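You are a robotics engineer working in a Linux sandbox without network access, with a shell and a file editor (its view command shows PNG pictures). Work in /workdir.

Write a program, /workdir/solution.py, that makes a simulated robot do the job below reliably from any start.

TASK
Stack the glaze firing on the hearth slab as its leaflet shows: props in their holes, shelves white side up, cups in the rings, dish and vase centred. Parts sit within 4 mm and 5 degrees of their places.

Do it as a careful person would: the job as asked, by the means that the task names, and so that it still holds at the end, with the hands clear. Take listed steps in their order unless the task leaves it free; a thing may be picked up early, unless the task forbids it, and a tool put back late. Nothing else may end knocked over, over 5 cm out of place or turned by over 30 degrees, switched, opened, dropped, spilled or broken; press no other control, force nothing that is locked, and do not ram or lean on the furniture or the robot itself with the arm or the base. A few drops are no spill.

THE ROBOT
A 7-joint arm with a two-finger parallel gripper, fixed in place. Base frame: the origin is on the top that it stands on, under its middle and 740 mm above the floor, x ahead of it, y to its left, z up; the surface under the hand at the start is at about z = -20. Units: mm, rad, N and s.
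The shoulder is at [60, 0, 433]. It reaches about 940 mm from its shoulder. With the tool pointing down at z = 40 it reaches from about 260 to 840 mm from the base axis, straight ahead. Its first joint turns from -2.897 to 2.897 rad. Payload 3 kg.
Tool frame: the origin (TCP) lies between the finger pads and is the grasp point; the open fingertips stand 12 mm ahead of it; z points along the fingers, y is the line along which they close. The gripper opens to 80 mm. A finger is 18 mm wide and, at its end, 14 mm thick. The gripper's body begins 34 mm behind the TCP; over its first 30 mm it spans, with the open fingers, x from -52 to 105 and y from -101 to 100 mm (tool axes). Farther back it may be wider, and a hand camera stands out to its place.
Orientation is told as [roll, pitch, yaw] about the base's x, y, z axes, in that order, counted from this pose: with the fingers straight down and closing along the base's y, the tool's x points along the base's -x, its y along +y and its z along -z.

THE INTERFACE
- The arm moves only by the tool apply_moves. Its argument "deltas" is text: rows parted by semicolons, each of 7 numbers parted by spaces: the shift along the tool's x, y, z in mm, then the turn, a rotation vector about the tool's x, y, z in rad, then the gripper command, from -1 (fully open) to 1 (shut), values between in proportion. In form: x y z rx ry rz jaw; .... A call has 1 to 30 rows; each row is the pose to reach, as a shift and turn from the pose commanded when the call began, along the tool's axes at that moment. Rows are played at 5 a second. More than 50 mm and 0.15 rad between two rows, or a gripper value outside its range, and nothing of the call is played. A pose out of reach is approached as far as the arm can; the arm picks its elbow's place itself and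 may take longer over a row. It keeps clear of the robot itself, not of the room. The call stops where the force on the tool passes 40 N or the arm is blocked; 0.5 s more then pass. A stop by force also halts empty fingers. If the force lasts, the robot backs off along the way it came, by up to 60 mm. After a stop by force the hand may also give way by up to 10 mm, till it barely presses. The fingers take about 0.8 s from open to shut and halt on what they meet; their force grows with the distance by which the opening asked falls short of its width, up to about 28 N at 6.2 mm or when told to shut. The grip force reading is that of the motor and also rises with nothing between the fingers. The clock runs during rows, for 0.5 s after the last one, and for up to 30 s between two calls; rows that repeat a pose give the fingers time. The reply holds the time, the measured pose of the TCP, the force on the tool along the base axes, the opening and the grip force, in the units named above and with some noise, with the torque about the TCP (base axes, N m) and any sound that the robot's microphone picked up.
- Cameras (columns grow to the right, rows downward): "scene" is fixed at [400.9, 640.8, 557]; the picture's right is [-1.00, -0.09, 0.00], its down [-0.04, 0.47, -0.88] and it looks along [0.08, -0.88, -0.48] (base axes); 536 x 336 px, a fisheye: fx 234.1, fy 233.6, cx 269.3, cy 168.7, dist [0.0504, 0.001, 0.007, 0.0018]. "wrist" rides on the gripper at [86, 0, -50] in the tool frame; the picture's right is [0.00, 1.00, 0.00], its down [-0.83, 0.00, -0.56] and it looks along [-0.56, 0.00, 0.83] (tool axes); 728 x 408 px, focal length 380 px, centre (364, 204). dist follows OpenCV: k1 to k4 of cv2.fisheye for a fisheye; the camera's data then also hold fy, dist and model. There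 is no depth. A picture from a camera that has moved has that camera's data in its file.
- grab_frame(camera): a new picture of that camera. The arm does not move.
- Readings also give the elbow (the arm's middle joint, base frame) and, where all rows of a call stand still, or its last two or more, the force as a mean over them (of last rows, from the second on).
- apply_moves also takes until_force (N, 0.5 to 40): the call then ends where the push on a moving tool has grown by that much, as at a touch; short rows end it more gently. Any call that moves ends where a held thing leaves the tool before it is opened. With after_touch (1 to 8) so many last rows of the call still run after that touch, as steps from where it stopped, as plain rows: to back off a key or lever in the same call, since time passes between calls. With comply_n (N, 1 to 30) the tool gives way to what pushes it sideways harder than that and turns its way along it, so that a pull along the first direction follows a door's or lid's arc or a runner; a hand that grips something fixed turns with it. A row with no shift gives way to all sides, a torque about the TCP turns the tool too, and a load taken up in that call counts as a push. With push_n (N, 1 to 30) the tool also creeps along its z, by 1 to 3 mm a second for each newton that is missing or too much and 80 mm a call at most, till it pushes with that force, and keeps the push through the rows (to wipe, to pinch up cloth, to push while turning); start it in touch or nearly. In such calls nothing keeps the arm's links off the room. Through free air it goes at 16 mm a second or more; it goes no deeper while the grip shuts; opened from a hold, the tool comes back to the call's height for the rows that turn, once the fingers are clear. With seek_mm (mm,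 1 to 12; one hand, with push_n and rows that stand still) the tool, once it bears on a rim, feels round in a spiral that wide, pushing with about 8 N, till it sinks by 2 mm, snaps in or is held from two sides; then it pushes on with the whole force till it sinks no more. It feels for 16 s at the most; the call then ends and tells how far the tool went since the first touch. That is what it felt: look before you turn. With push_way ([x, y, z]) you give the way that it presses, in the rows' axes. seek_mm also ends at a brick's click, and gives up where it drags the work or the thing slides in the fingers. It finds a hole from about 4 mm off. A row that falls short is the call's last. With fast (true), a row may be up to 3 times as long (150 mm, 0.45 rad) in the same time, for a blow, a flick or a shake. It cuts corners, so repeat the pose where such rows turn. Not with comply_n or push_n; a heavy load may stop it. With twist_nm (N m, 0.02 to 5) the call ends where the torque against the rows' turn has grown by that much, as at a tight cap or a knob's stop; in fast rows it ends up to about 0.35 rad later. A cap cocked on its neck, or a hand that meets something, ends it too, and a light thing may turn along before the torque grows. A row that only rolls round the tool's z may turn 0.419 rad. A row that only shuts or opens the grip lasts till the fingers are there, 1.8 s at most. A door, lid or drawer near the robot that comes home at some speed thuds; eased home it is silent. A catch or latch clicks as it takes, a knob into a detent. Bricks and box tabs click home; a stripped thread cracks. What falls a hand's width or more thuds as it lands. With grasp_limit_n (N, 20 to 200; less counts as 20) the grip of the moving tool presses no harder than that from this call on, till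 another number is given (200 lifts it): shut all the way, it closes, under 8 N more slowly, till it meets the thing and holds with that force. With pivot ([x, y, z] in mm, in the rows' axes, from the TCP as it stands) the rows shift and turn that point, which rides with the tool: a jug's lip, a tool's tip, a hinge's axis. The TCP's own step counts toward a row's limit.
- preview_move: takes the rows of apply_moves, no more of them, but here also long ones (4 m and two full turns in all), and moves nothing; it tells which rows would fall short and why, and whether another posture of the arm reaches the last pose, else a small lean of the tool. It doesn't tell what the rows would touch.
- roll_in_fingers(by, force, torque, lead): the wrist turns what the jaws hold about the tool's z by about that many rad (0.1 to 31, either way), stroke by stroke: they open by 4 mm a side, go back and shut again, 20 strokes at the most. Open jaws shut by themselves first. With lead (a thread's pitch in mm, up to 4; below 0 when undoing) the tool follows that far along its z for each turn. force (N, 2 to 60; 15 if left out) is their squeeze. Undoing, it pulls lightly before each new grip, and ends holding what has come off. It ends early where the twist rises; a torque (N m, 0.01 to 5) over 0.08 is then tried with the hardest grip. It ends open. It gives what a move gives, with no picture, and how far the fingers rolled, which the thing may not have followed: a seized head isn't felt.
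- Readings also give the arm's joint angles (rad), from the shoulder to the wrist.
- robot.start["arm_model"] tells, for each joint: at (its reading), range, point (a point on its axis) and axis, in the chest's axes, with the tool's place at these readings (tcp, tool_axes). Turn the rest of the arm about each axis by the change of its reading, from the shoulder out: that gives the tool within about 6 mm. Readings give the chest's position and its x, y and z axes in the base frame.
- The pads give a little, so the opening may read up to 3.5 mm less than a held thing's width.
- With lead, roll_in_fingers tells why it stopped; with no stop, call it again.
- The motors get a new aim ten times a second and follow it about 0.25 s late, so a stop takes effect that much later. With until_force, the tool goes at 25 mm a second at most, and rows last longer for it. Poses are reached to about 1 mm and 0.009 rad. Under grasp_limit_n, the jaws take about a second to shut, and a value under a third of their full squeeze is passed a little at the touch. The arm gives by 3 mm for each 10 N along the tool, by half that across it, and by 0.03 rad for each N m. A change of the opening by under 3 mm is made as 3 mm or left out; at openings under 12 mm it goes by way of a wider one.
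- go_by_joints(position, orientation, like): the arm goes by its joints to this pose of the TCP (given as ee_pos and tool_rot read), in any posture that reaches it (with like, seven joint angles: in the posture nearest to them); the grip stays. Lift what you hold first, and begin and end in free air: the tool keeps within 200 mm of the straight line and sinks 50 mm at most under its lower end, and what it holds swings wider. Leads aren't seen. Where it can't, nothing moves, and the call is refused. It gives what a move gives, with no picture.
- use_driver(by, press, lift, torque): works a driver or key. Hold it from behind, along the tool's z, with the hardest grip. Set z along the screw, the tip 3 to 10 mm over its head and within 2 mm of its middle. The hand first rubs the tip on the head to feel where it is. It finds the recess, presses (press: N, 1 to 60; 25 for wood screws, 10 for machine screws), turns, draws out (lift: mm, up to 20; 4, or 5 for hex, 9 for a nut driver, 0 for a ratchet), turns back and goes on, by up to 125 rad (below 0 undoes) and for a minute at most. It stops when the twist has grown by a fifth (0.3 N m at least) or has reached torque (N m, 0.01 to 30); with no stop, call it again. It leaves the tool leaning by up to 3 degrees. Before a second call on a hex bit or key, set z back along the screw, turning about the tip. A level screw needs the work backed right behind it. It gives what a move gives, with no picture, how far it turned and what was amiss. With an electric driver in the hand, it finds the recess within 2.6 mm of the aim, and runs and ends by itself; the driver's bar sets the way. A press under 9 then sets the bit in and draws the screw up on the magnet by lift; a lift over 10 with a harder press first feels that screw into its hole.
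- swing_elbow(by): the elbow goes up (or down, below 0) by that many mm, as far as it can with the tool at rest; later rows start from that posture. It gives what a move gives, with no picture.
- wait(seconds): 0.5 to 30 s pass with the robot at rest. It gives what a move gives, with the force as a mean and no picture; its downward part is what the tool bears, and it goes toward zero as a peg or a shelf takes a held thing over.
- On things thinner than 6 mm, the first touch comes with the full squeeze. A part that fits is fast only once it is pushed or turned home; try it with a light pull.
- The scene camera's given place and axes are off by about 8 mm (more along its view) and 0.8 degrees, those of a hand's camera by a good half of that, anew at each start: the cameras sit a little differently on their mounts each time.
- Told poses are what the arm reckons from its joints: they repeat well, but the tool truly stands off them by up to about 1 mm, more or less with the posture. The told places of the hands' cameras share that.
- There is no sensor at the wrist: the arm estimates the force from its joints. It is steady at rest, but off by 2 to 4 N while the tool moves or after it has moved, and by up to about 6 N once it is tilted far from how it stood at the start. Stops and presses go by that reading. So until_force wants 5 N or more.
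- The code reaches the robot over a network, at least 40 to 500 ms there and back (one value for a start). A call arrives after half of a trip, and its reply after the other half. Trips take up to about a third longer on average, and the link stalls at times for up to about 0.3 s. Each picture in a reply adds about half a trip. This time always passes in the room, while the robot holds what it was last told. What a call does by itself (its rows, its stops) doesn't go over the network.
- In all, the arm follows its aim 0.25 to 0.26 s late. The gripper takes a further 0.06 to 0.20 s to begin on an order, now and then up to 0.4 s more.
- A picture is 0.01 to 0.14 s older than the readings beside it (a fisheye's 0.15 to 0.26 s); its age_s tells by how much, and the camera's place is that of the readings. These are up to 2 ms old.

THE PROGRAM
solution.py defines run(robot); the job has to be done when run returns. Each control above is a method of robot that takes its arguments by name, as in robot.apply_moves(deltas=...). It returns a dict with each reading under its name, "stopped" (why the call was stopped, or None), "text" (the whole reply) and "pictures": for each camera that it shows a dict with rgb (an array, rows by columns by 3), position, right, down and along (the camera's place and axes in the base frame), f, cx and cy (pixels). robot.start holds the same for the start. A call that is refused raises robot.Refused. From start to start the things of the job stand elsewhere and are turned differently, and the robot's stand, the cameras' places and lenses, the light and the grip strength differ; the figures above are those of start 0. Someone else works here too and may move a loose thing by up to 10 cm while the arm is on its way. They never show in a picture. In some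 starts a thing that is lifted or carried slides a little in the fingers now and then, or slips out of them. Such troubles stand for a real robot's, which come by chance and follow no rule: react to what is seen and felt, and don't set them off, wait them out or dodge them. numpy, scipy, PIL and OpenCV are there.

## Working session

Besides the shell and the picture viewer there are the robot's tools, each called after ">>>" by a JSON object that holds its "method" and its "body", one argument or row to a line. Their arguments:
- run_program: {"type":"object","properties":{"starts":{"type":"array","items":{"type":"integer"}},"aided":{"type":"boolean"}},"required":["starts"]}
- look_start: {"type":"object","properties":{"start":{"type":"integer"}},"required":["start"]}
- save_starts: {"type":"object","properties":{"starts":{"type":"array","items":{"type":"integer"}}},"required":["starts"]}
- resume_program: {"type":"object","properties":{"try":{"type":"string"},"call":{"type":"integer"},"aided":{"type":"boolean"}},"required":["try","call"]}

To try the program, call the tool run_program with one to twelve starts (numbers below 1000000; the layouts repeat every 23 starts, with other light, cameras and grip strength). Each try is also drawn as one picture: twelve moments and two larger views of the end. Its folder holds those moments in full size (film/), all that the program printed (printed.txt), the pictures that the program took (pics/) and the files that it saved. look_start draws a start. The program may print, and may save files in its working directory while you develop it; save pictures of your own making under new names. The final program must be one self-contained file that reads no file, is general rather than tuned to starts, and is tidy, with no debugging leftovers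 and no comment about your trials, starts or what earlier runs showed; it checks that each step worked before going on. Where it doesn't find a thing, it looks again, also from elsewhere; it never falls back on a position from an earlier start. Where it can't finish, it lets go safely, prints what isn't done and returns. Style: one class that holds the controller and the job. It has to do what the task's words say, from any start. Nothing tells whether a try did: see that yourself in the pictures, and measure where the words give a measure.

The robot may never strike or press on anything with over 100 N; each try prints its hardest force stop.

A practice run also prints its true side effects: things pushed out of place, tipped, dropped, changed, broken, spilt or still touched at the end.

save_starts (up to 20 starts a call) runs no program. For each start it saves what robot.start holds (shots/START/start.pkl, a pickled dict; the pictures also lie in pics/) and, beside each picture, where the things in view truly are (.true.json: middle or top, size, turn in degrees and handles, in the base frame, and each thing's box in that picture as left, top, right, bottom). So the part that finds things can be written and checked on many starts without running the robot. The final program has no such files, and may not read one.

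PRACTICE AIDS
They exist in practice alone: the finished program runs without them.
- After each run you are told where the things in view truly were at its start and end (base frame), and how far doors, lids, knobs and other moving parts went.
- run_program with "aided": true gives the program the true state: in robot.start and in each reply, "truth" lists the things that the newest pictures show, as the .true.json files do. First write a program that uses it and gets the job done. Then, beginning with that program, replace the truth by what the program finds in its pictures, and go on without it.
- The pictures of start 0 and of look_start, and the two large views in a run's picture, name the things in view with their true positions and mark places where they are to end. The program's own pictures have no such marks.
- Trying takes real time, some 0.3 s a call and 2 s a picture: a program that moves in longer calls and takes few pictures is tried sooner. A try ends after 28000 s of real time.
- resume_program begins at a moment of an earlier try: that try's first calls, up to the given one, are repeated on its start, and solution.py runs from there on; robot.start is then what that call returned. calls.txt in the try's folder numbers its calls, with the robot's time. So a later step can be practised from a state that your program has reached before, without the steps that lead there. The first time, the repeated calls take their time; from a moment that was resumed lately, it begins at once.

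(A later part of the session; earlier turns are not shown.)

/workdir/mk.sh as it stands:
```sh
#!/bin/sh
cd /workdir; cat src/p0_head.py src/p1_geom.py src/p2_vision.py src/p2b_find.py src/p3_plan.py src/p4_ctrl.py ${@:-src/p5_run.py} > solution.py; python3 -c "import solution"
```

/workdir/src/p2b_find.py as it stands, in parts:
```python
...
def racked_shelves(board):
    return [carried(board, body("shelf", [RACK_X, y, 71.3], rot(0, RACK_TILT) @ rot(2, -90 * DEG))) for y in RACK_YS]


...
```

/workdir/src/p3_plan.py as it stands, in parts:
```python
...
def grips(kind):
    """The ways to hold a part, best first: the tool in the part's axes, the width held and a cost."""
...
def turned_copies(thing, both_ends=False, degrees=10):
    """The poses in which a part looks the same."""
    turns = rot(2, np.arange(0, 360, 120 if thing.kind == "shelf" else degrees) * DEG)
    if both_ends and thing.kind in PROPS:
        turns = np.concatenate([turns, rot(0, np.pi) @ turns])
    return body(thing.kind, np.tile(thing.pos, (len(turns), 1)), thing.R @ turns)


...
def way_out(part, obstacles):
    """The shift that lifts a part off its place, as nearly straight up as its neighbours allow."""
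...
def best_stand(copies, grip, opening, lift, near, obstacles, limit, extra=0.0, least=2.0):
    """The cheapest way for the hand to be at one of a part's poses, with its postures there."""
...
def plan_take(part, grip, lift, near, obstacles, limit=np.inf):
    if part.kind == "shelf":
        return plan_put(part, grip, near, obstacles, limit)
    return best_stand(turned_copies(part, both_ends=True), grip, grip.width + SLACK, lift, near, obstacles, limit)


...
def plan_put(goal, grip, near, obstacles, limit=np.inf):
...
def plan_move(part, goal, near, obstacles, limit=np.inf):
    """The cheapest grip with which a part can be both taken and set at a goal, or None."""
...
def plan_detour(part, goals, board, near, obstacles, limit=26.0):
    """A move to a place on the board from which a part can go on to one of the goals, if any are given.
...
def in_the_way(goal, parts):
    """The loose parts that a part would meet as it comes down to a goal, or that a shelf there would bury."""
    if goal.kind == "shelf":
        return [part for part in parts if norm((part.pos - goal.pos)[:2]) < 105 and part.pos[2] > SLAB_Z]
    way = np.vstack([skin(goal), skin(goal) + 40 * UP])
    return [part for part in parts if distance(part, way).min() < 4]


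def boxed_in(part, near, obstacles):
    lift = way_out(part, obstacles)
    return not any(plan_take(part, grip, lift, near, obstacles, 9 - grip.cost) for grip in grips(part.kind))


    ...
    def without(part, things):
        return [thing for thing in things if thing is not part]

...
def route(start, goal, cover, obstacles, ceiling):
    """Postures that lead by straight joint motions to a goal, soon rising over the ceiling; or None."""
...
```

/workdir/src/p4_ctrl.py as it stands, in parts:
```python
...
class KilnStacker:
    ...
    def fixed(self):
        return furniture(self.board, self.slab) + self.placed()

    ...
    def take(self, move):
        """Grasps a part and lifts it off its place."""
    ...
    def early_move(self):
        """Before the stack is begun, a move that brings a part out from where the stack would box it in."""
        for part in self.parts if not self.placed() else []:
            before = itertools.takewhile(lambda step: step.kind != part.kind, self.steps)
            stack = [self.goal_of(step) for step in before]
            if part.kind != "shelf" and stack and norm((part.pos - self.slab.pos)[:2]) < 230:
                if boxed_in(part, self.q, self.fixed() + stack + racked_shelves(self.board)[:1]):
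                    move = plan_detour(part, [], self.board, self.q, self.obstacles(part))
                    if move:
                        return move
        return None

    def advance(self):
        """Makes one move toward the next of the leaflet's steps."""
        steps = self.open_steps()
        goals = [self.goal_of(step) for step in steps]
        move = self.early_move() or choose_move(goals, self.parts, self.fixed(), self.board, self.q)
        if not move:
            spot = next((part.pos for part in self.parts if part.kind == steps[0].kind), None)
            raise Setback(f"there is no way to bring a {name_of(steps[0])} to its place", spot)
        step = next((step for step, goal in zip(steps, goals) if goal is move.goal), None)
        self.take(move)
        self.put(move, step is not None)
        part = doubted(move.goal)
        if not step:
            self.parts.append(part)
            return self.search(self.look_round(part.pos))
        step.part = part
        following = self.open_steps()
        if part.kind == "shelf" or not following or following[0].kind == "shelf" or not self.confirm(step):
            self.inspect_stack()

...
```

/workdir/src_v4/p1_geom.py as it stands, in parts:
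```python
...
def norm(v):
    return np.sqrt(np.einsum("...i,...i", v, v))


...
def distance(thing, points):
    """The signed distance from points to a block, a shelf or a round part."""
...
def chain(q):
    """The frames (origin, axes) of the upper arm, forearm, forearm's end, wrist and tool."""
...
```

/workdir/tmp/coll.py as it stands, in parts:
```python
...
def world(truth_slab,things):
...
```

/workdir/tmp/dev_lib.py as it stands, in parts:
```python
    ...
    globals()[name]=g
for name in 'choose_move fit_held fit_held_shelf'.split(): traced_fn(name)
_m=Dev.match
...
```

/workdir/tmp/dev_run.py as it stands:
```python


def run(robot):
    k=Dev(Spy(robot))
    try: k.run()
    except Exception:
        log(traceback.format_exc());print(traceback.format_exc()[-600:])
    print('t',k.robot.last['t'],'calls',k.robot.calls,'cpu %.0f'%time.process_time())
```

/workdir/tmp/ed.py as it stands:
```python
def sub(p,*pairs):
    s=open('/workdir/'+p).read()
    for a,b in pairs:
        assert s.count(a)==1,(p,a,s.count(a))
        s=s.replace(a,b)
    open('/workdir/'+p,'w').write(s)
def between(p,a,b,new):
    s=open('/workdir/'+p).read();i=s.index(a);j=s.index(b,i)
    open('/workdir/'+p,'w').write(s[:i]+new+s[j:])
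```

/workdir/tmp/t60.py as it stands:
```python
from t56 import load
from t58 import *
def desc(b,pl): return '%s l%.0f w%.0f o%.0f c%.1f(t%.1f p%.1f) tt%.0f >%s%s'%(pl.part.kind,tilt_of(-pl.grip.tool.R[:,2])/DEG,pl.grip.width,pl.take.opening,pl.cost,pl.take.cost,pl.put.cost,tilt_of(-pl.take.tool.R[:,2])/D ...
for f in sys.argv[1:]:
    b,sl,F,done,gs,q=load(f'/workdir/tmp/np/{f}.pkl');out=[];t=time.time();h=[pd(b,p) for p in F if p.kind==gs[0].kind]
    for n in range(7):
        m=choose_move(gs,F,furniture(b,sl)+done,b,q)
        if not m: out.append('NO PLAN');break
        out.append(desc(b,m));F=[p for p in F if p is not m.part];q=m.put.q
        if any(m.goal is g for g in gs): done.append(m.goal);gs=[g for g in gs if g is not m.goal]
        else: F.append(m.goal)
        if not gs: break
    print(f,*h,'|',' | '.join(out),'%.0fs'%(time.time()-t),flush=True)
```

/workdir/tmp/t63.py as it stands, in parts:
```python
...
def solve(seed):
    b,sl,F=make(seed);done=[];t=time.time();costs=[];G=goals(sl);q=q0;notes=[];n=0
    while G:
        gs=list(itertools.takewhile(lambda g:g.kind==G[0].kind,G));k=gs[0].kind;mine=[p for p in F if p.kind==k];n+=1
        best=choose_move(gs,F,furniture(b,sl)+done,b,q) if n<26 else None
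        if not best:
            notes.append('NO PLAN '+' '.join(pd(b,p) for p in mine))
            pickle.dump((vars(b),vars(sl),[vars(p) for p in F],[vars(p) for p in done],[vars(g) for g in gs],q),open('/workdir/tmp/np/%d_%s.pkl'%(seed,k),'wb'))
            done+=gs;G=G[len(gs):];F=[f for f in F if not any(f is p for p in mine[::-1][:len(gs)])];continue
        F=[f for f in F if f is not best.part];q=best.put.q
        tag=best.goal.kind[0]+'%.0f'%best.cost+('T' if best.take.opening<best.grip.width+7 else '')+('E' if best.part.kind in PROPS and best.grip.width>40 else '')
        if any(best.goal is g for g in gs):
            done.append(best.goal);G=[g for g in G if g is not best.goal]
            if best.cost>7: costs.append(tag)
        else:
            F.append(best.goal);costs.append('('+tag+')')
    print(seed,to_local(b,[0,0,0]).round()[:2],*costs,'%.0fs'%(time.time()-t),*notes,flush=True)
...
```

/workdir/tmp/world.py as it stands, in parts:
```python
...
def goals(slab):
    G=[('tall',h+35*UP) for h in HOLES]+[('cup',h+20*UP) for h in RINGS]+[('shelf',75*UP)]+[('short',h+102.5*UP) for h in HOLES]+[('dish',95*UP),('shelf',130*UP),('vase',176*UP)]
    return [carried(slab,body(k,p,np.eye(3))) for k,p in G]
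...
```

```bash
cd /workdir; for s in 69 74 77 83 85; do echo == $s; grep -E "choose_move|^ +vase\[|^ *! " runs/022_start$s/log.txt | cut -c1-170; done; tail -n +34 tmp/syn2.txt
```

```text
== 69
      vase[768.5   7.8  33. ][0. 0. 1.] s0.82 True [-0.5 -2.2  0. ]t0
      vase[746.7  21.7  16.4][-0.89  0.46 -0.05] s0.80 True [-1.3 -1.3 -0.6]t92
    . choose_move move vase[746.7  21.7  16.4][-0.89  0.46 -0.05] -> vase[537.2 252.8  58. ][0. 0. 1.] cost 2.8 lean 50 2.9s
== 74
      vase[667.3 181.5  33. ][0. 0. 1.] s0.88 True [ 0.3 -0.5  0. ]t0
      vase[692.7 187.4  16.9][ 1.    0.06 -0.04] s0.90 True [ 0.7 -0.6 -0.1]t92
    . choose_move move vase[692.7 187.4  16.9][ 1.    0.06 -0.04] -> vase[467.3 395.9  58. ][0. 0. 1.] cost 3.5 lean 80 3.3s
== 77
      vase[704.7 113.6  33. ][0. 0. 1.] s0.86 True [-0.3  1.6  0. ]t0
      vase[694.6 151.6  33. ][0. 0. 1.] s0.88 True [-0.4  1.6  0. ]t0
    . choose_move move vase[694.6 151.6  33. ][0. 0. 1.] -> vase[465.4 396.7  58. ][0. 0. 1.] cost 0.4 lean 0 0.7s
== 83
      vase[760.1 -25.5  33. ][0. 0. 1.] s0.87 True [1.1 0.5 0. ]t0
      vase[ 677.5 -101.8   17.3][-0.99 -0.11 -0.05] s0.96 True [0.5 0.2 0.3]t92
    . choose_move move vase[ 677.5 -101.8   17.3][-0.99 -0.11 -0.05] -> vase[701.  -28.5  19.2][1. 0. 0.] cost 4.9 lean 90 39.3s
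      vase[703.  -29.   16.9][ 1.   -0.01 -0.03] s0.85 True [ 1.  -0.  -0.1]t92
    . choose_move move vase[703.  -29.   16.9][ 1.   -0.01 -0.03] -> vase[538.3 254.4  58. ][0. 0. 1.] cost 2.7 lean 60 2.3s
== 85
      vase[697.4  67.2  33. ][0. 0. 1.] s0.90 True [ 0.4 -0.8  0. ]t0
      vase[716.7  31.8  33. ][0. 0. 1.] s0.91 True [-0.3 -0.2  0. ]t0
    . choose_move move vase[716.7  31.8  33. ][0. 0. 1.] -> vase[608.5 324.7  58. ][0. 0. 1.] cost 0.4 lean 0 0.7s
133 [200. 560.] 50s
134 [200. 560.] 59s
135 [150. 610.] (t4) 62s
136 [200. 610.] 53s
137 [150. 610.] (t9TE) 62s
138 [200. 560.] (c4) (c3) 132s
139 [250. 610.] (t5) 39s
140 [200. 560.] (c5) 58s
141 [ 50. 610.] (t5) s8 59s
142 [200. 560.] 48s
143 [150. 610.] 45s
144 [150. 610.] (s14T) 67s
145 [200. 560.] (c5) 57s
146 [ 50. 610.] (s13) 54s
147 [150. 610.] 45s
148 [250. 610.] (d5) 43s
149 [200. 610.] 61s
```

```bash
cd /workdir; cat > tmp/e64.py <<'EOF'
import sys; sys.path.insert(0,'/workdir/tmp')
from ed import *
between('src/p3_plan.py',"def ways_to_take(","def plan_put(",'''def boxed_in(part, near, obstacles, limit=13.0):
    """Whether no grip gets at a part with the usual room to spare."""
    lift = way_out(part, obstacles)
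    return not any(plan_take(part, grip, lift, near, obstacles, limit - grip.cost) for grip in grips(part.kind))


def ways_to_take(part, near, obstacles, limit=13.0):
    """The grips that get at a round part and the hand's stands for them, best first; tight ones if no other does."""
    lift = way_out(part, obstacles)
    takes = [(grip, plan_take(part, grip, lift, near, obstacles, limit - grip.cost)) for grip in grips(part.kind)]
    if not any(take for _, take in takes):
        copies = turned_copies(part, both_ends=True, degrees=3)
        takes = [(grip, best_stand(copies, grip, grip.width + 6, lift, near, obstacles, limit, least=0.7))
                 for grip in grips(part.kind)]
    return sorted((entry for entry in takes if entry[1]), key=lambda entry: entry[0].cost + entry[1].cost)


''')
between('src/p3_plan.py',"def boxed_in(part, near, obstacles):","def route(",'''def without(part, things):
    return [thing for thing in things if thing is not part]


def choose_move(goals, parts, fixed, board, near):
    """The next move of a part to one of the goals, by way of the board if need be, or None.

    Lying parts go first, since they leave the hand the least choice.
    """
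    kind, options = goals[0].kind, []
    suited = sorted((part for part in parts if part.kind == kind),
                    key=lambda part: (abs(part.R[2, 2]) > 0.95, norm(part.pos - goals[0].pos)))
    for part in suited:
        obstacles, move = fixed + without(part, parts), None
        free = [goal for goal in goals if not in_the_way(goal, without(part, parts))]
        if not free or boxed_in(part, near, obstacles):
            continue
        for goal in free:
            move = plan_move(part, goal, near, obstacles, move.cost - 0.3 if move else 12) or move
        if kind != "shelf" and (not move or move.cost > 7):
            move = plan_detour(part, free, board, near, obstacles, move.cost - 1.5 if move else 22) or move
        if move and move.take.cost < 2.5 and kind != "shelf":
            return move
        options += [move] if move else []
    return min(options, key=lambda move: move.take.cost + 0.5 * move.cost, default=None)


def make_room(goals, parts, fixed, board, near):
    """A move that clears the goals or a part's surroundings; failing that, one that fetches a part out tightly."""
    shelves = [part for part in parts if part.kind == "shelf"]
    blocking = [part for goal in goals for part in in_the_way(goal, parts)]
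    for tight in False, True:
        wanted = [part for part in parts if part.kind == goals[0].kind
                  and (tight or not boxed_in(part, near, fixed + without(part, shelves)))]
        apart = [min([np.inf] + [distance(part, other.pos) for part in wanted]) for other in parts]
        for part in blocking + [parts[i] for i in np.argsort(apart) if apart[i] < 120 and (tight or apart[i] > 0)]:
            obstacles = fixed + without(part, parts)
            if part.kind != "shelf" and (boxed_in(part, near, obstacles) == tight or all(part is not w for w in wanted)):
                move = plan_detour(part, [], board, near, obstacles)
                if move:
                    return move
    return None


''')
EOF
python3 tmp/e64.py; sed -n '/^def make_room/,/^def route/p' src/p3_plan.py | head -5; tail -n +51 tmp/syn2.txt
```

```text
def make_room(goals, parts, fixed, board, near):
    """A move that clears the goals or a part's surroundings; failing that, one that fetches a part out tightly."""
    shelves = [part for part in parts if part.kind == "shelf"]
    blocking = [part for goal in goals for part in in_the_way(goal, parts)]
    for tight in False, True:
150 [200. 560.] 57s
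```

```bash
cd /workdir; cat > tmp/e65.py <<'EOF'
import sys; sys.path.insert(0,'/workdir/tmp')
from ed import *
between('src/p3_plan.py',"def make_room(","def route(",'''def make_room(goals, parts, fixed, board, near):
    """A move to the open board, for when none leads to the goals.

    First come parts that block the goals, then those that only a tight grasp can get out from between fixed things,
    then the neighbours of those that are wanted, and last the parts that box each other in.
    """
    wanted = [part for part in parts if part.kind == goals[0].kind]
    shelves = [part for part in parts if part.kind == "shelf"]
    apart = [min([np.inf] + [distance(part, other.pos) for part in without(other, wanted)]) for other in parts]
    neighbours = [parts[i] for i in np.argsort(apart) if apart[i] < 120]
    for part in itertools.chain(
            (part for goal in goals for part in in_the_way(goal, parts)),
            (part for part in wanted if boxed_in(part, near, fixed + without(part, shelves))),
            (part for part in neighbours if not boxed_in(part, near, fixed + without(part, parts))),
            (part for part in wanted + neighbours if boxed_in(part, near, fixed + without(part, parts)))):
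        move = part.kind != "shelf" and plan_detour(part, [], board, near, fixed + without(part, parts))
        if move:
            return move
    return None


''')
sub('src/p4_ctrl.py',
("""        move = self.early_move() or choose_move(goals, self.parts, self.fixed(), self.board, self.q)
""","""        scene = self.parts, self.fixed(), self.board, self.q
        move = self.early_move() or choose_move(goals, *scene) or make_room(goals, *scene)
"""),
("racked_shelves(self.board)[:1]):","racked_shelves(self.board)[:1], 9):"))
for f in('tmp/t60.py','tmp/t63.py','tmp/t58.py','tmp/t23.py','tmp/t43.py'):
    s=open('/workdir/'+f).read().replace('=choose_move(','=next_move(');open('/workdir/'+f,'w').write(s)
open('/workdir/tmp/world.py','a').write("\ndef next_move(*a): return choose_move(*a) or make_room(*a)\n")
sub('tmp/dev_lib.py',("'choose_move fit_held","'choose_move make_room fit_held"))
EOF
python3 tmp/e65.py; ./mk.sh;  awk 'length>120{print FILENAME": "FNR": "length}' src/*.py; pkill -f t63; tail -n +52 tmp/syn2.txt; export OMP_NUM_THREADS=1; (timeout 570 python3 tmp/t60.py 11_tall 19_short 21_short 104_dish 16_short > tmp/a0.txt 2>&1 &  timeout 570 python3 tmp/t60.py 2_tall 38_short 8_short 7_short > tmp/a1.txt 2>&1; wait); cat tmp/a0.txt tmp/a1.txt
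```

```text
151 [200. 560.] s7 57s
11_tall tall[350, -219, -6]/88/D932/17 | tall l70 w27 o33 c8.5(t5.7 p0.7) tt22 >[165. 100.]L | tall l60 w27 o40 c3.5(t0.5 p1.2) tt30 >[ 55. -32.] 7s
19_short short[165, 26, 6]/90/D692/3 | short l80 w27 o33 c12.3(t6.2 p0.2) tt18 >[-195.   10.]L | short l60 w27 o40 c3.8(t0.9 p1.2) tt30 >[ 55. -32.] 7s
21_short short[272, -186, -6]/90/D944/30 | short l70 w27 o33 c14.6(t8.6 p0.4) tt26 >[-255.  -50.]L | short l60 w27 o40 c3.9(t0.7 p1.4) tt30 >[ 55. -32.] 6s
104_dish dish[1, -125, 7]/0/D870/90 | NO PLAN 4s
16_short short[194, 25, 5]/90/D653/4 | short l90 w45 o58 c12.5(t3.1 p0.2) tt20 >[-195.  100.]L | short l80 w27 o40 c3.9(t0.7 p1.7) tt10 >[ 55. -32.] 71s
2_tall tall[448, -184, -6]/89/D934/65 | tall l70 w27 o33 c10.3(t4.0 p0.6) tt24 >[165. 100.]L | tall l60 w27 o40 c3.5(t0.4 p1.4) tt30 >[ 55. -32.] 7s
38_short short[318, -205, -7]/88/D941/24 | short l70 w27 o40 c11.4(t4.2 p1.3) tt23 >[ 55. -32.] 43s
8_short short[438, -145, -6]/89/D940/58 | short l90 w45 o51 c10.3(t3.9 p0.4) tt28 >[-285.   85.]L | short l40 w27 o40 c3.5(t1.4 p0.8) tt50 >[ 55. -32.] 6s
7_short short[50, -183, -6]/89/D871/57 | short l90 w45 o58 c10.7(t0.9 p0.4) tt10 >[-195.  100.]L | short l70 w27 o40 c3.7(t0.3 p1.4) tt20 >[ 55. -32.] 76s
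```

```bash
cd /workdir; export OMP_NUM_THREADS=1; nohup nice -n 19 python3 tmp/t63.py 152:400 > tmp/syn3.txt 2>&1 &
./mk.sh tmp/dev_lib.py tmp/dev_run.py; rm -f log.txt; rm -rf runs/01[5-8]_start*/v*.pkl.bak
```

```text
(no output)
```

>>> {"method": "run_program", "body": {
  "starts": [92,72,73,97,75,100,78,80,104,105,106,96],
  "aided": true
}}

```text
start 92: the program ran to its end; ended at 882 s after 458 calls; force stops 0; side effects: none; picture: runs/023_start92/film.png
truly, at the start (base frame, mm): tall kiln prop middle [678.0, 402.0, -7.0], turned -39.0 degrees; tall kiln prop middle [556.0, 420.0, 31.0], turned 7.0 degrees; tall kiln prop middle [344.0, 621.0, 31.0], turned 10.0 degrees; glazed sake cup middle [521.0, 57.0, 12.0], turned 126.0 degrees; glazed sake cup middle [607.0, 9.0, 12.0], turned -141.0 degrees; glazed sake cup middle [682.0, 168.0, 12.0], turned -147.0 degrees; kiln shelf middle [302.0, 422.0, 71.0], turned 141.0 degrees; short kiln prop middle [607.0, 386.0, 19.0], turned -50.0 degrees; short kiln prop middle [460.0, 619.0, -7.0], turned -47.0 degrees; short kiln prop middle [341.0, 469.0, 19.0], turned -134.0 degrees; glazed salt dish middle [779.0, 206.0, 7.0], turned 41.0 degrees; kiln shelf middle [242.0, 362.0, 71.0], turned 141.0 degrees; glazed posy vase middle [769.0, 10.0, 33.0], turned -84.0 degrees; hearth slab middle [534.0, 251.0, 5.0], turned 135.0 degrees; kiln board middle [537.0, 254.0, 1.0], turned 135.0 degrees; leaflet middle [181.0, 209.0, 113.0], turned 135.0 degrees
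truly, at the end (base frame, mm): tall kiln prop middle [493.0, 209.0, 52.0], turned -169.0 degrees; tall kiln prop middle [521.0, 316.0, 52.0], turned -25.0 degrees; glazed sake cup middle [493.0, 266.0, 37.0], turned -33.0 degrees; kiln shelf middle [537.0, 256.0, 147.0], turned 135.0 degrees; short kiln prop middle [600.0, 238.0, 120.0], turned -46.0 degrees; short kiln prop middle [493.0, 211.0, 120.0], turned -99.0 degrees; short kiln prop middle [522.0, 317.0, 120.0], turned -161.0 degrees; kiln shelf middle [538.0, 254.0, 92.0], turned -105.0 degrees; glazed posy vase middle [538.0, 255.0, 193.0], turned -59.0 degrees; hearth slab middle [534.0, 251.0, 5.0], turned 135.0 degrees; kiln board middle [537.0, 254.0, 1.0], turned 135.0 degrees
The firing is stacked.
t 881.1 calls 458 cpu 354

start 72: the program ran to its end; ended at 663 s after 427 calls; force stops 0; side effects: none; picture: runs/023_start72/film.png
truly, at the start (base frame, mm): tall kiln prop middle [353.0, 525.0, 31.0], turned -151.0 degrees; tall kiln prop middle [478.0, 462.0, 31.0], turned 27.0 degrees; tall kiln prop middle [598.0, 468.0, 31.0], turned 74.0 degrees; glazed sake cup middle [656.0, 108.0, 12.0], turned 71.0 degrees; glazed sake cup middle [452.0, 194.0, 12.0], turned -45.0 degrees; glazed sake cup middle [714.0, 282.0, 12.0], turned 142.0 degrees; kiln shelf middle [302.0, 493.0, 71.0], turned 141.0 degrees; short kiln prop middle [280.0, 621.0, 19.0], turned -151.0 degrees; short kiln prop middle [546.0, 577.0, -5.0], turned -39.0 degrees; short kiln prop middle [342.0, 746.0, -7.0], turned 45.0 degrees; glazed salt dish middle [767.0, 181.0, 7.0], turned -46.0 degrees; kiln shelf middle [242.0, 432.0, 71.0], turned 141.0 degrees; glazed posy vase middle [711.0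, 18.0, 33.0], turned -47.0 degrees; leaflet middle [181.0, 280.0, 113.0], turned 135.0 degrees; shipping label middle [81.0, 672.0, 55.0], turned 135.0 degrees; cream twine cone middle [-69.0, 515.0, 48.0], turned 135.0 degrees
truly, at the end (base frame, mm): tall kiln prop middle [521.0, 387.0, 52.0], turned -176.0 degrees; glazed sake cup middle [493.0, 338.0, 37.0], turned -10.0 degrees; kiln shelf middle [537.0, 327.0, 147.0], turned 135.0 degrees; short kiln prop middle [600.0, 309.0, 120.0], turned 164.0 degrees; short kiln prop middle [492.0, 281.0, 120.0], turned -98.0 degrees; short kiln prop middle [522.0, 388.0, 120.0], turned 51.0 degrees; kiln shelf middle [537.0, 325.0, 92.0], turned -105.0 degrees; glazed posy vase middle [538.0, 325.0, 193.0], turned -12.0 degrees; hearth slab middle [534.0, 322.0, 5.0], turned 135.0 degrees; kiln board middle [537.0, 325.0, 1.0], turned 135.0 degrees
The firing is stacked.
t 663.2 calls 427 cpu 105

start 73: the program ran to its end; ended at 770 s after 459 calls; force stops 0; side effects: none; picture: runs/023_start73/film.png
truly, at the start (base frame, mm): tall kiln prop middle [586.0, 552.0, -7.0], turned 73.0 degrees; tall kiln prop middle [418.0, 392.0, 31.0], turned -118.0 degrees; tall kiln prop middle [333.0, 541.0, 31.0], turned -169.0 degrees; glazed sake cup middle [718.0, 175.0, 12.0], turned -140.0 degrees; glazed sake cup middle [808.0, 233.0, 12.0], turned -51.0 degrees; glazed sake cup middle [622.0, 114.0, 12.0], turned -47.0 degrees; kiln shelf middle [302.0, 493.0, 71.0], turned 141.0 degrees; short kiln prop middle [669.0, 404.0, 19.0], turned 0.0 degrees; short kiln prop middle [562.0, 479.0, 19.0], turned 72.0 degrees; short kiln prop middle [458.0, 435.0, 19.0], turned 108.0 degrees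; glazed salt dish middle [822.0, 47.0, 7.0], turned -78.0 degrees; kiln shelf middle [242.0, 432.0, 71.0], turned 141.0 degrees; glazed posy vase middle [735.0, 275.0, 33.0], turned 53.0 degrees; leaflet middle [504.0, -27.0, 113.0], turned 135.0 degrees; hearth slab middle [534.0, 322.0, 5.0], turned 135.0 degrees; kiln board middle [537.0, 325.0, 1.0], turned 135.0 degrees
truly, at the end (base frame, mm): tall kiln prop middle [521.0, 388.0, 52.0], turned 165.0 degrees; kiln shelf middle [538.0, 326.0, 147.0], turned 134.0 degrees; short kiln prop middle [600.0, 309.0, 120.0], turned -5.0 degrees; short kiln prop middle [523.0, 387.0, 120.0], turned 67.0 degrees; short kiln prop middle [493.0, 280.0, 120.0], turned 94.0 degrees; kiln shelf middle [538.0, 325.0, 92.0], turned -105.0 degrees; glazed posy vase middle [538.0, 325.0, 193.0], turned 69.0 degrees; hearth slab middle [534.0, 322.0, 5.0], turned 135.0 degrees; kiln board middle [537.0, 325.0, 1.0], turned 135.0 degrees
The firing is stacked.
t 770.0 calls 459 cpu 322

start 97: the program ran to its end; ended at 752 s after 483 calls; force stops 0; side effects: none; picture: runs/023_start97/film.png
truly, at the start (base frame, mm): tall kiln prop middle [407.0, 752.0, -7.0], turned 134.0 degrees; tall kiln prop middle [527.0, 549.0, 31.0], turned 112.0 degrees; tall kiln prop middle [325.0, 449.0, 31.0], turned -119.0 degrees; glazed sake cup middle [583.0, 277.0, 12.0], turned -109.0 degrees; glazed sake cup middle [471.0, 198.0, 12.0], turned -43.0 degrees; glazed sake cup middle [825.0, 255.0, 12.0], turned 149.0 degrees; kiln shelf middle [231.0, 563.0, 71.0], turned 141.0 degrees; short kiln prop middle [466.0, 565.0, 5.0], turned 44.0 degrees; short kiln prop middle [617.0, 524.0, -7.0], turned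 -48.0 degrees; short kiln prop middle [214.0, 662.0, 19.0], turned 173.0 degrees; glazed salt dish middle [633.0, 97.0, 7.0], turned 130.0 degrees; kiln shelf middle [171.0, 503.0, 71.0], turned 141.0 degrees; glazed posy vase middle [667.0, 182.0, 33.0], turned -48.0 degrees; leaflet middle [111.0, 351.0, 113.0], turned 135.0 degrees; hearth slab middle [463.0, 392.0, 5.0], turned 135.0 degrees; kiln board middle [467.0, 396.0, 1.0], turned 135.0 degrees
truly, at the end (base frame, mm): tall kiln prop middle [451.0, 457.0, 52.0], turned -144.0 degrees; tall kiln prop middle [421.0, 351.0, 52.0], turned -134.0 degrees; glazed sake cup middle [423.0, 407.0, 37.0], turned -75.0 degrees; kiln shelf middle [469.0, 395.0, 147.0], turned -105.0 degrees; short kiln prop middle [422.0, 350.0, 120.0], turned -21.0 degrees; short kiln prop middle [530.0, 379.0, 120.0], turned -58.0 degrees; short kiln prop middle [452.0, 458.0, 120.0], turned 149.0 degrees; kiln shelf middle [467.0, 395.0, 92.0], turned -105.0 degrees; glazed posy vase middle [469.0, 395.0, 193.0], turned -13.0 degrees; hearth slab middle [463.0, 392.0, 5.0], turned 135.0 degrees; kiln board middle [467.0, 396.0, 1.0], turned 135.0 degrees
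The firing is stacked.
t 751.6 calls 483 cpu 206

start 75: the program ran to its end; ended at 1121 s after 653 calls; force stops 0; side effects: none; picture: runs/023_start75/film.png
truly, at the start (base frame, mm): tall kiln prop middle [429.0, 624.0, 31.0], turned -8.0 degrees; tall kiln prop middle [88.0, 797.0, -7.0], turned 42.0 degrees; tall kiln prop middle [217.0, 661.0, 31.0], turned 116.0 degrees; glazed sake cup middle [654.0, 399.0, 12.0], turned -80.0 degrees; glazed sake cup middle [631.0, 229.0, 12.0], turned -50.0 degrees; glazed sake cup middle [503.0, 155.0, 12.0], turned 102.0 degrees; kiln shelf middle [160.0, 634.0, 71.0], turned 141.0 degrees; short kiln prop middle [606.0, 538.0, -7.0], turned -45.0 degrees; short kiln prop middle [300.0, 640.0, 21.0], turned -175.0 degrees; short kiln prop middle [334.0, 591.0, 19.0], turned -171.0 degrees; glazed salt dish middle [546.0, 283.0, 7.0], turned 59.0 degrees; kiln shelf middle [100.0, 574.0, 71.0], turned 141.0 degrees; glazed posy vase middle [677.0, 280.0, 33.0], turned -152.0 degrees; leaflet middle [351.0, 110.0, 113.0], turned 135.0 degrees; hearth slab middle [393.0, 463.0, 5.0], turned 135.0 degrees; badge bowl middle [530.0, -262.0, 131.0], turned 45.0 degrees
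truly, at the end (base frame, mm): tall kiln prop middle [380.0, 529.0, 52.0], turned -159.0 degrees; kiln shelf middle [398.0, 466.0, 147.0], turned -105.0 degrees; short kiln prop middle [353.0, 421.0, 120.0], turned 162.0 degrees; short kiln prop middle [382.0, 529.0, 120.0], turned 168.0 degrees; short kiln prop middle [461.0, 450.0, 120.0], turned 165.0 degrees; kiln shelf middle [398.0, 466.0, 92.0], turned -105.0 degrees; glazed posy vase middle [398.0, 466.0, 193.0], turned -116.0 degrees; hearth slab middle [393.0, 463.0, 5.0], turned 135.0 degrees; kiln board middle [396.0, 467.0, 1.0], turned 135.0 degrees
Looking again: the shelf is not where it was.
Looking again: the shelf is not where it was.
Looking again: the shelf is not where it was.
Looking again: the shelf is not where it was.
Looking again: the shelf is not where it was.
The firing is stacked.
t 1120.2 calls 653 cpu 580

start 100: the program ran to its end; ended at 913 s after 516 calls; force stops 0; side effects: none; picture: runs/023_start100/film.png
truly, at the start (base frame, mm): tall kiln prop middle [513.0, 646.0, -7.0], turned 136.0 degrees; tall kiln prop middle [510.0, 561.0, 31.0], turned 109.0 degrees; tall kiln prop middle [352.0, 478.0, 31.0], turned -16.0 degrees; glazed sake cup middle [647.0, 163.0, 12.0], turned -114.0 degrees; glazed sake cup middle [776.0, 172.0, 12.0], turned 132.0 degrees; glazed sake cup middle [670.0, 360.0, 12.0], turned 61.0 degrees; kiln shelf middle [231.0, 563.0, 71.0], turned 141.0 degrees; short kiln prop middle [290.0, 585.0, 19.0], turned 127.0 degrees; short kiln prop middle [546.0, 527.0, 19.0], turned 56.0 degrees; short kiln prop middle [223.0, 771.0, -6.0], turned 44.0 degrees; glazed salt dish middle [654.0, 454.0, 2.0], turned 30.0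 degrees; kiln shelf middle [171.0, 503.0, 71.0], turned 141.0 degrees; glazed posy vase middle [705.0, 112.0, 33.0], turned -68.0 degrees; leaflet middle [410.0, 28.0, 113.0], turned 136.0 degrees; badge bowl middle [601.0, -332.0, 131.0], turned 45.0 degrees
truly, at the end (base frame, mm): tall kiln prop middle [420.0, 350.0, 52.0], turned -155.0 degrees; tall kiln prop middle [450.0, 457.0, 52.0], turned -31.0 degrees; kiln shelf middle [464.0, 395.0, 147.0], turned -105.0 degrees; short kiln prop middle [526.0, 378.0, 120.0], turned 91.0 degrees; short kiln prop middle [419.0, 350.0, 120.0], turned 51.0 degrees; kiln shelf middle [465.0, 395.0, 92.0], turned -105.0 degrees; glazed posy vase middle [467.0, 397.0, 193.0], turned -32.0 degrees; hearth slab middle [462.0, 392.0, 5.0], turned 135.0 degrees; kiln board middle [466.0, 395.0, 1.0], turned 135.0 degrees
The firing is stacked.
t 912.0 calls 515 cpu 353

start 78: the program ran to its end; ended at 664 s after 415 calls; force stops 0; side effects: none; picture: runs/023_start78/film.png
truly, at the start (base frame, mm): tall kiln prop middle [394.0, 479.0, 31.0], turned -120.0 degrees; tall kiln prop middle [385.0, 555.0, 33.0], turned 135.0 degrees; tall kiln prop middle [512.0, 501.0, 31.0], turned 28.0 degrees; glazed sake cup middle [599.0, 474.0, 12.0], turned 113.0 degrees; glazed sake cup middle [766.0, 255.0, 12.0], turned 88.0 degrees; glazed sake cup middle [657.0, 10.0, 12.0], turned 17.0 degrees; kiln shelf middle [302.0, 493.0, 71.0], turned 141.0 degrees; short kiln prop middle [683.0, 393.0, 19.0], turned 90.0 degrees; short kiln prop middle [353.0, 525.0, 19.0], turned 147.0 degrees; short kiln prop middle [361.0, 702.0, 19.0], turned -143.0 degrees; glazed salt dish middle [735.0,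 136.0, 7.0], turned -64.0 degrees; kiln shelf middle [242.0, 432.0, 71.0], turned 141.0 degrees; glazed posy vase middle [911.0, 164.0, 33.0], turned -125.0 degrees; leaflet middle [483.0, -41.0, 113.0], turned 133.0 degrees; hearth slab middle [534.0, 322.0, 5.0], turned 135.0 degrees; kiln board middle [537.0, 325.0, 1.0], turned 135.0 degrees
truly, at the end (base frame, mm): tall kiln prop middle [521.0, 388.0, 52.0], turned 110.0 degrees; tall kiln prop middle [491.0, 280.0, 52.0], turned 13.0 degrees; glazed sake cup middle [492.0, 338.0, 37.0], turned -137.0 degrees; kiln shelf middle [538.0, 327.0, 147.0], turned 135.0 degrees; short kiln prop middle [493.0, 280.0, 120.0], turned 85.0 degrees; short kiln prop middle [600.0, 309.0, 120.0], turned 111.0 degrees; short kiln prop middle [522.0, 388.0, 120.0], turned -168.0 degrees; kiln shelf middle [538.0, 325.0, 92.0], turned -105.0 degrees; glazed posy vase middle [538.0, 326.0, 193.0], turned -1.0 degrees; hearth slab middle [534.0, 322.0, 5.0], turned 135.0 degrees; kiln board middle [537.0, 325.0, 1.0], turned 135.0 degrees
The firing is stacked.
t 663.9 calls 415 cpu 118

start 80: the program ran to its end; ended at 903 s after 447 calls; force stops 0; side effects: none; picture: runs/023_start80/film.png
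truly, at the start (base frame, mm): tall kiln prop middle [585.0, 257.0, 31.0], turned -170.0 degrees; tall kiln prop middle [646.0, 486.0, 31.0], turned -100.0 degrees; tall kiln prop middle [457.0, 515.0, 31.0], turned 48.0 degrees; glazed sake cup middle [677.0, 334.0, 12.0], turned 79.0 degrees; glazed sake cup middle [752.0, 380.0, 12.0], turned 136.0 degrees; glazed sake cup middle [875.0, 109.0, 0.0], turned -129.0 degrees; kiln shelf middle [302.0, 563.0, 71.0], turned 141.0 degrees; short kiln prop middle [508.0, 552.0, 19.0], turned 146.0 degrees; short kiln prop middle [552.0, 571.0, 19.0], turned -136.0 degrees; short kiln prop middle [378.0, 732.0, 21.0], turned 135.0 degrees; glazed salt dish middle [728.0, 146.0, 7.0], turned -98.0 degrees; kiln shelf middle [242.0, 503.0, 71.0], turned 141.0 degrees; glazed posy vase middle [673.0, 65.0, 33.0], turned 2.0 degrees; leaflet middle [181.0, 351.0, 113.0], turned 135.0 degrees; cream twine cone middle [-69.0, 585.0, 48.0], turned 135.0 degrees; shipping label middle [81.0, 742.0, 55.0], turned 135.0 degrees
truly, at the end (base frame, mm): kiln shelf middle [539.0, 396.0, 147.0], turned -105.0 degrees; short kiln prop middle [493.0, 350.0, 120.0], turned 131.0 degrees; short kiln prop middle [600.0, 379.0, 120.0], turned -150.0 degrees; kiln shelf middle [538.0, 396.0, 92.0], turned -105.0 degrees; glazed posy vase middle [538.0, 396.0, 193.0], turned 48.0 degrees; hearth slab middle [534.0, 392.0, 5.0], turned 135.0 degrees; kiln board middle [537.0, 396.0, 1.0], turned 135.0 degrees
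The firing is stacked.
t 902.0 calls 447 cpu 163

start 104: the program ran to its end; ended at 951 s after 537 calls; force stops 0; side effects: none; picture: runs/023_start104/film.png
truly, at the start (base frame, mm): tall kiln prop middle [383.0, 374.0, 5.0], turned 135.0 degrees; tall kiln prop middle [645.0, 439.0, -7.0], turned 134.0 degrees; tall kiln prop middle [446.0, 653.0, -7.0], turned -47.0 degrees; glazed sake cup middle [822.0, -84.0, 0.0], turned -139.0 degrees; glazed sake cup middle [803.0, 152.0, 12.0], turned -96.0 degrees; glazed sake cup middle [895.0, 56.0, 12.0], turned -76.0 degrees; kiln shelf middle [302.0, 422.0, 71.0], turned 141.0 degrees; short kiln prop middle [420.0, 181.0, 19.0], turned -157.0 degrees; short kiln prop middle [551.0, 442.0, 19.0], turned -54.0 degrees; glazed salt dish middle [705.0, -89.0, 7.0], turned -172.0 degrees; kiln shelf middle [242.0, 362.0, 71.0], turned 141.0 degrees; glazed posy vase middle [595.0, 27.0, 33.0], turned 101.0 degrees; hearth slab middle [534.0, 251.0, 5.0], turned 135.0 degrees; kiln board middle [537.0, 254.0, 1.0], turned 135.0 degrees; leaflet middle [181.0, 209.0, 113.0], turned 135.0 degrees
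truly, at the end (base frame, mm): tall kiln prop middle [493.0, 209.0, 52.0], turned -85.0 degrees; tall kiln prop middle [600.0, 238.0, 52.0], turned 130.0 degrees; glazed sake cup middle [551.0, 209.0, 37.0], turned 179.0 degrees; kiln shelf middle [538.0, 254.0, 147.0], turned -105.0 degrees; short kiln prop middle [493.0, 209.0, 120.0], turned -175.0 degrees; short kiln prop middle [601.0, 238.0, 120.0], turned -113.0 degrees; kiln shelf middle [539.0, 253.0, 92.0], turned -105.0 degrees; glazed posy vase middle [537.0, 254.0, 193.0], turned 126.0 degrees; hearth slab middle [534.0, 251.0, 5.0], turned 135.0 degrees; kiln board middle [537.0, 254.0, 1.0], turned 135.0 degrees
Looking again: the vase slipped out of the fingers.
The firing is stacked.
t 951.0 calls 537 cpu 226

start 105: the program ran to its end; ended at 712 s after 444 calls; force stops 0; side effects: none; picture: runs/023_start105/film.png
truly, at the start (base frame, mm): tall kiln prop middle [439.0, 409.0, 31.0], turned 46.0 degrees; tall kiln prop middle [562.0, 495.0, 5.0], turned 44.0 degrees; tall kiln prop middle [295.0, 701.0, -5.0], turned -143.0 degrees; glazed sake cup middle [759.0, 170.0, 12.0], turned -158.0 degrees; glazed sake cup middle [680.0, 398.0, 12.0], turned -103.0 degrees; glazed sake cup middle [629.0, 60.0, 12.0], turned -10.0 degrees; kiln shelf middle [302.0, 493.0, 71.0], turned 141.0 degrees; short kiln prop middle [479.0, 450.0, 5.0], turned 45.0 degrees; short kiln prop middle [414.0, 740.0, -7.0], turned -45.0 degrees; short kiln prop middle [631.0, 512.0, -7.0], turned 132.0 degrees; glazed salt dish middle [814.0, 20.0, 2.0], turned -107.0 degrees; kiln shelf middle [242.0, 432.0, 71.0], turned 141.0 degrees; glazed posy vase middle [767.0, 313.0, 33.0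], turned 156.0 degrees; leaflet middle [490.0, -32.0, 113.0], turned 133.0 degrees; badge bowl middle [672.0, -403.0, 131.0], turned 45.0 degrees
truly, at the end (base frame, mm): tall kiln prop middle [522.0, 387.0, 52.0], turned 30.0 degrees; tall kiln prop middle [494.0, 280.0, 52.0], turned 112.0 degrees; glazed sake cup middle [494.0, 337.0, 37.0], turned -70.0 degrees; kiln shelf middle [538.0, 326.0, 147.0], turned 135.0 degrees; short kiln prop middle [600.0, 309.0, 120.0], turned 68.0 degrees; short kiln prop middle [522.0, 387.0, 120.0], turned -9.0 degrees; short kiln prop middle [493.0, 279.0, 120.0], turned -10.0 degrees; kiln shelf middle [539.0, 324.0, 92.0], turned -104.0 degrees; glazed posy vase middle [538.0, 325.0, 193.0], turned 171.0 degrees; hearth slab middle [534.0, 322.0, 5.0], turned 135.0 degrees; kiln board middle [537.0, 325.0, 1.0], turned 135.0 degrees
The firing is stacked.
t 711.6 calls 444 cpu 114

start 106: the program ran to its end; ended at 905 s after 474 calls; force stops 0; side effects: none; picture: runs/023_start106/film.png
truly, at the start (base frame, mm): tall kiln prop middle [431.0, 139.0, 31.0], turned -52.0 degrees; tall kiln prop middle [521.0, 552.0, -6.0], turned -47.0 degrees; tall kiln prop middle [481.0, 383.0, 31.0], turned -149.0 degrees; glazed sake cup middle [756.0, 218.0, 12.0], turned -103.0 degrees; glazed sake cup middle [785.0, 72.0, 12.0], turned -145.0 degrees; glazed sake cup middle [622.0, 54.0, 12.0], turned -173.0 degrees; kiln shelf middle [302.0, 422.0, 71.0], turned 141.0 degrees; short kiln prop middle [545.0, 510.0, -7.0], turned 135.0 degrees; short kiln prop middle [600.0, 394.0, 19.0], turned -132.0 degrees; short kiln prop middle [613.0, 469.0, -7.0], turned -45.0 degrees; glazed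 salt dish middle [674.0, 341.0, 7.0], turned -20.0 degrees; kiln shelf middle [242.0, 362.0, 71.0], turned 141.0 degrees; glazed posy vase middle [759.0, -26.0, 33.0], turned -92.0 degrees; hearth slab middle [534.0, 251.0, 5.0], turned 135.0 degrees; leaflet middle [487.0, -104.0, 113.0], turned 137.0 degrees; kiln board middle [537.0, 254.0, 1.0], turned 135.0 degrees
truly, at the end (base frame, mm): tall kiln prop middle [492.0, 209.0, 52.0], turned -47.0 degrees; tall kiln prop middle [521.0, 317.0, 52.0], turned 72.0 degrees; glazed sake cup middle [493.0, 266.0, 37.0], turned -108.0 degrees; kiln shelf middle [538.0, 255.0, 147.0], turned 135.0 degrees; short kiln prop middle [600.0, 238.0, 120.0], turned 60.0 degrees; short kiln prop middle [522.0, 316.0, 120.0], turned -117.0 degrees; short kiln prop middle [492.0, 209.0, 120.0], turned 180.0 degrees; kiln shelf middle [538.0, 254.0, 92.0], turned -105.0 degrees; glazed posy vase middle [537.0, 254.0, 193.0], turned -57.0 degrees; hearth slab middle [534.0, 251.0, 5.0], turned 135.0 degrees; kiln board middle [537.0, 254.0, 1.0], turned 135.0 degrees
The firing is stacked.
t 904.2 calls 474 cpu 544

start 96: the program ran to its end; ended at 884 s after 467 calls; force stops 0; side effects: none; picture: runs/023_start96/film.png
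truly, at the start (base frame, mm): tall kiln prop middle [586.0, 552.0, -7.0], turned 73.0 degrees; tall kiln prop middle [418.0, 392.0, 31.0], turned -118.0 degrees; tall kiln prop middle [333.0, 541.0, 31.0], turned -169.0 degrees; glazed sake cup middle [718.0, 175.0, 12.0], turned -140.0 degrees; glazed sake cup middle [808.0, 233.0, 12.0], turned -51.0 degrees; glazed sake cup middle [622.0, 114.0, 12.0], turned -47.0 degrees; kiln shelf middle [302.0, 493.0, 71.0], turned 141.0 degrees; short kiln prop middle [669.0, 404.0, 19.0], turned 0.0 degrees; short kiln prop middle [562.0, 479.0, 19.0], turned 72.0 degrees; short kiln prop middle [458.0, 435.0, 19.0], turned 108.0 degrees; glazed salt dish middle [822.0, 47.0, 7.0], turned -78.0 degrees; kiln shelf middle [242.0, 432.0, 71.0], turned 141.0 degrees; glazed posy vase middle [735.0, 275.0, 33.0], turned 53.0 degrees; leaflet middle [181.0, 280.0, 113.0], turned 135.0 degrees; kiln board middle [537.0, 325.0, 1.0], turned 135.0 degrees; hearth slab middle [534.0, 322.0, 5.0], turned 135.0 degrees
truly, at the end (base frame, mm): tall kiln prop middle [493.0, 279.0, 52.0], turned -62.0 degrees; tall kiln prop middle [599.0, 309.0, 52.0], turned -133.0 degrees; tall kiln prop middle [521.0, 387.0, 52.0], turned 166.0 degrees; glazed sake cup middle [494.0, 337.0, 37.0], turned 18.0 degrees; kiln shelf middle [302.0, 492.0, 71.0], turned 141.0 degrees; short kiln prop middle [599.0, 308.0, 120.0], turned -5.0 degrees; short kiln prop middle [620.0, 418.0, 6.0], turned 44.0 degrees; short kiln prop middle [493.0, 280.0, 120.0], turned 94.0 degrees; glazed salt dish middle [822.0, 47.0, 7.0], turned -78.0 degrees; kiln shelf middle [538.0, 324.0, 92.0], turned -104.0 degrees; glazed posy vase middle [735.0, 275.0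, 33.0], turned 53.0 degrees; hearth slab middle [534.0, 322.0, 5.0], turned 135.0 degrees; kiln board middle [537.0, 325.0, 1.0], turned 135.0 degrees; leaflet middle [504.0, -27.0, 113.0], turned 135.0 degrees
truly, parts that move: eyelet press lever turns from 0 (shut) to 75 (open) degrees: -0 at the start, -0 to -0 on the way, -0 at the end
Looking again: the short prop is not where it was.
Looking again: there is no way to bring a short prop to its place.
Looking again: there is no way to bring a short prop to its place.
Looking again: there is no way to bring a short prop to its place.
Looking again: there is no way to bring a short prop to its place.
Looking again: there is no way to bring a short prop to its place.
Looking again: there is no way to bring a short prop to its place.
Looking again: there is no way to bring a short prop to its place.
Looking again: there is no way to bring a short prop to its place.
Looking again: there is no way to bring a short prop to its place.
Looking again: there is no way to bring a short prop to its place.
Looking again: there is no way to bring a short prop to its place.
Looking again: there is no way to bring a short prop to its place.
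Looking again: there is no way to bring a short prop to its place.
Looking again: there is no way to bring a short prop to its place.
Stopped: too many tries went wrong. Not in place: short prop, dish, shelf, vase.
t 883.6 calls 467 cpu 447
```

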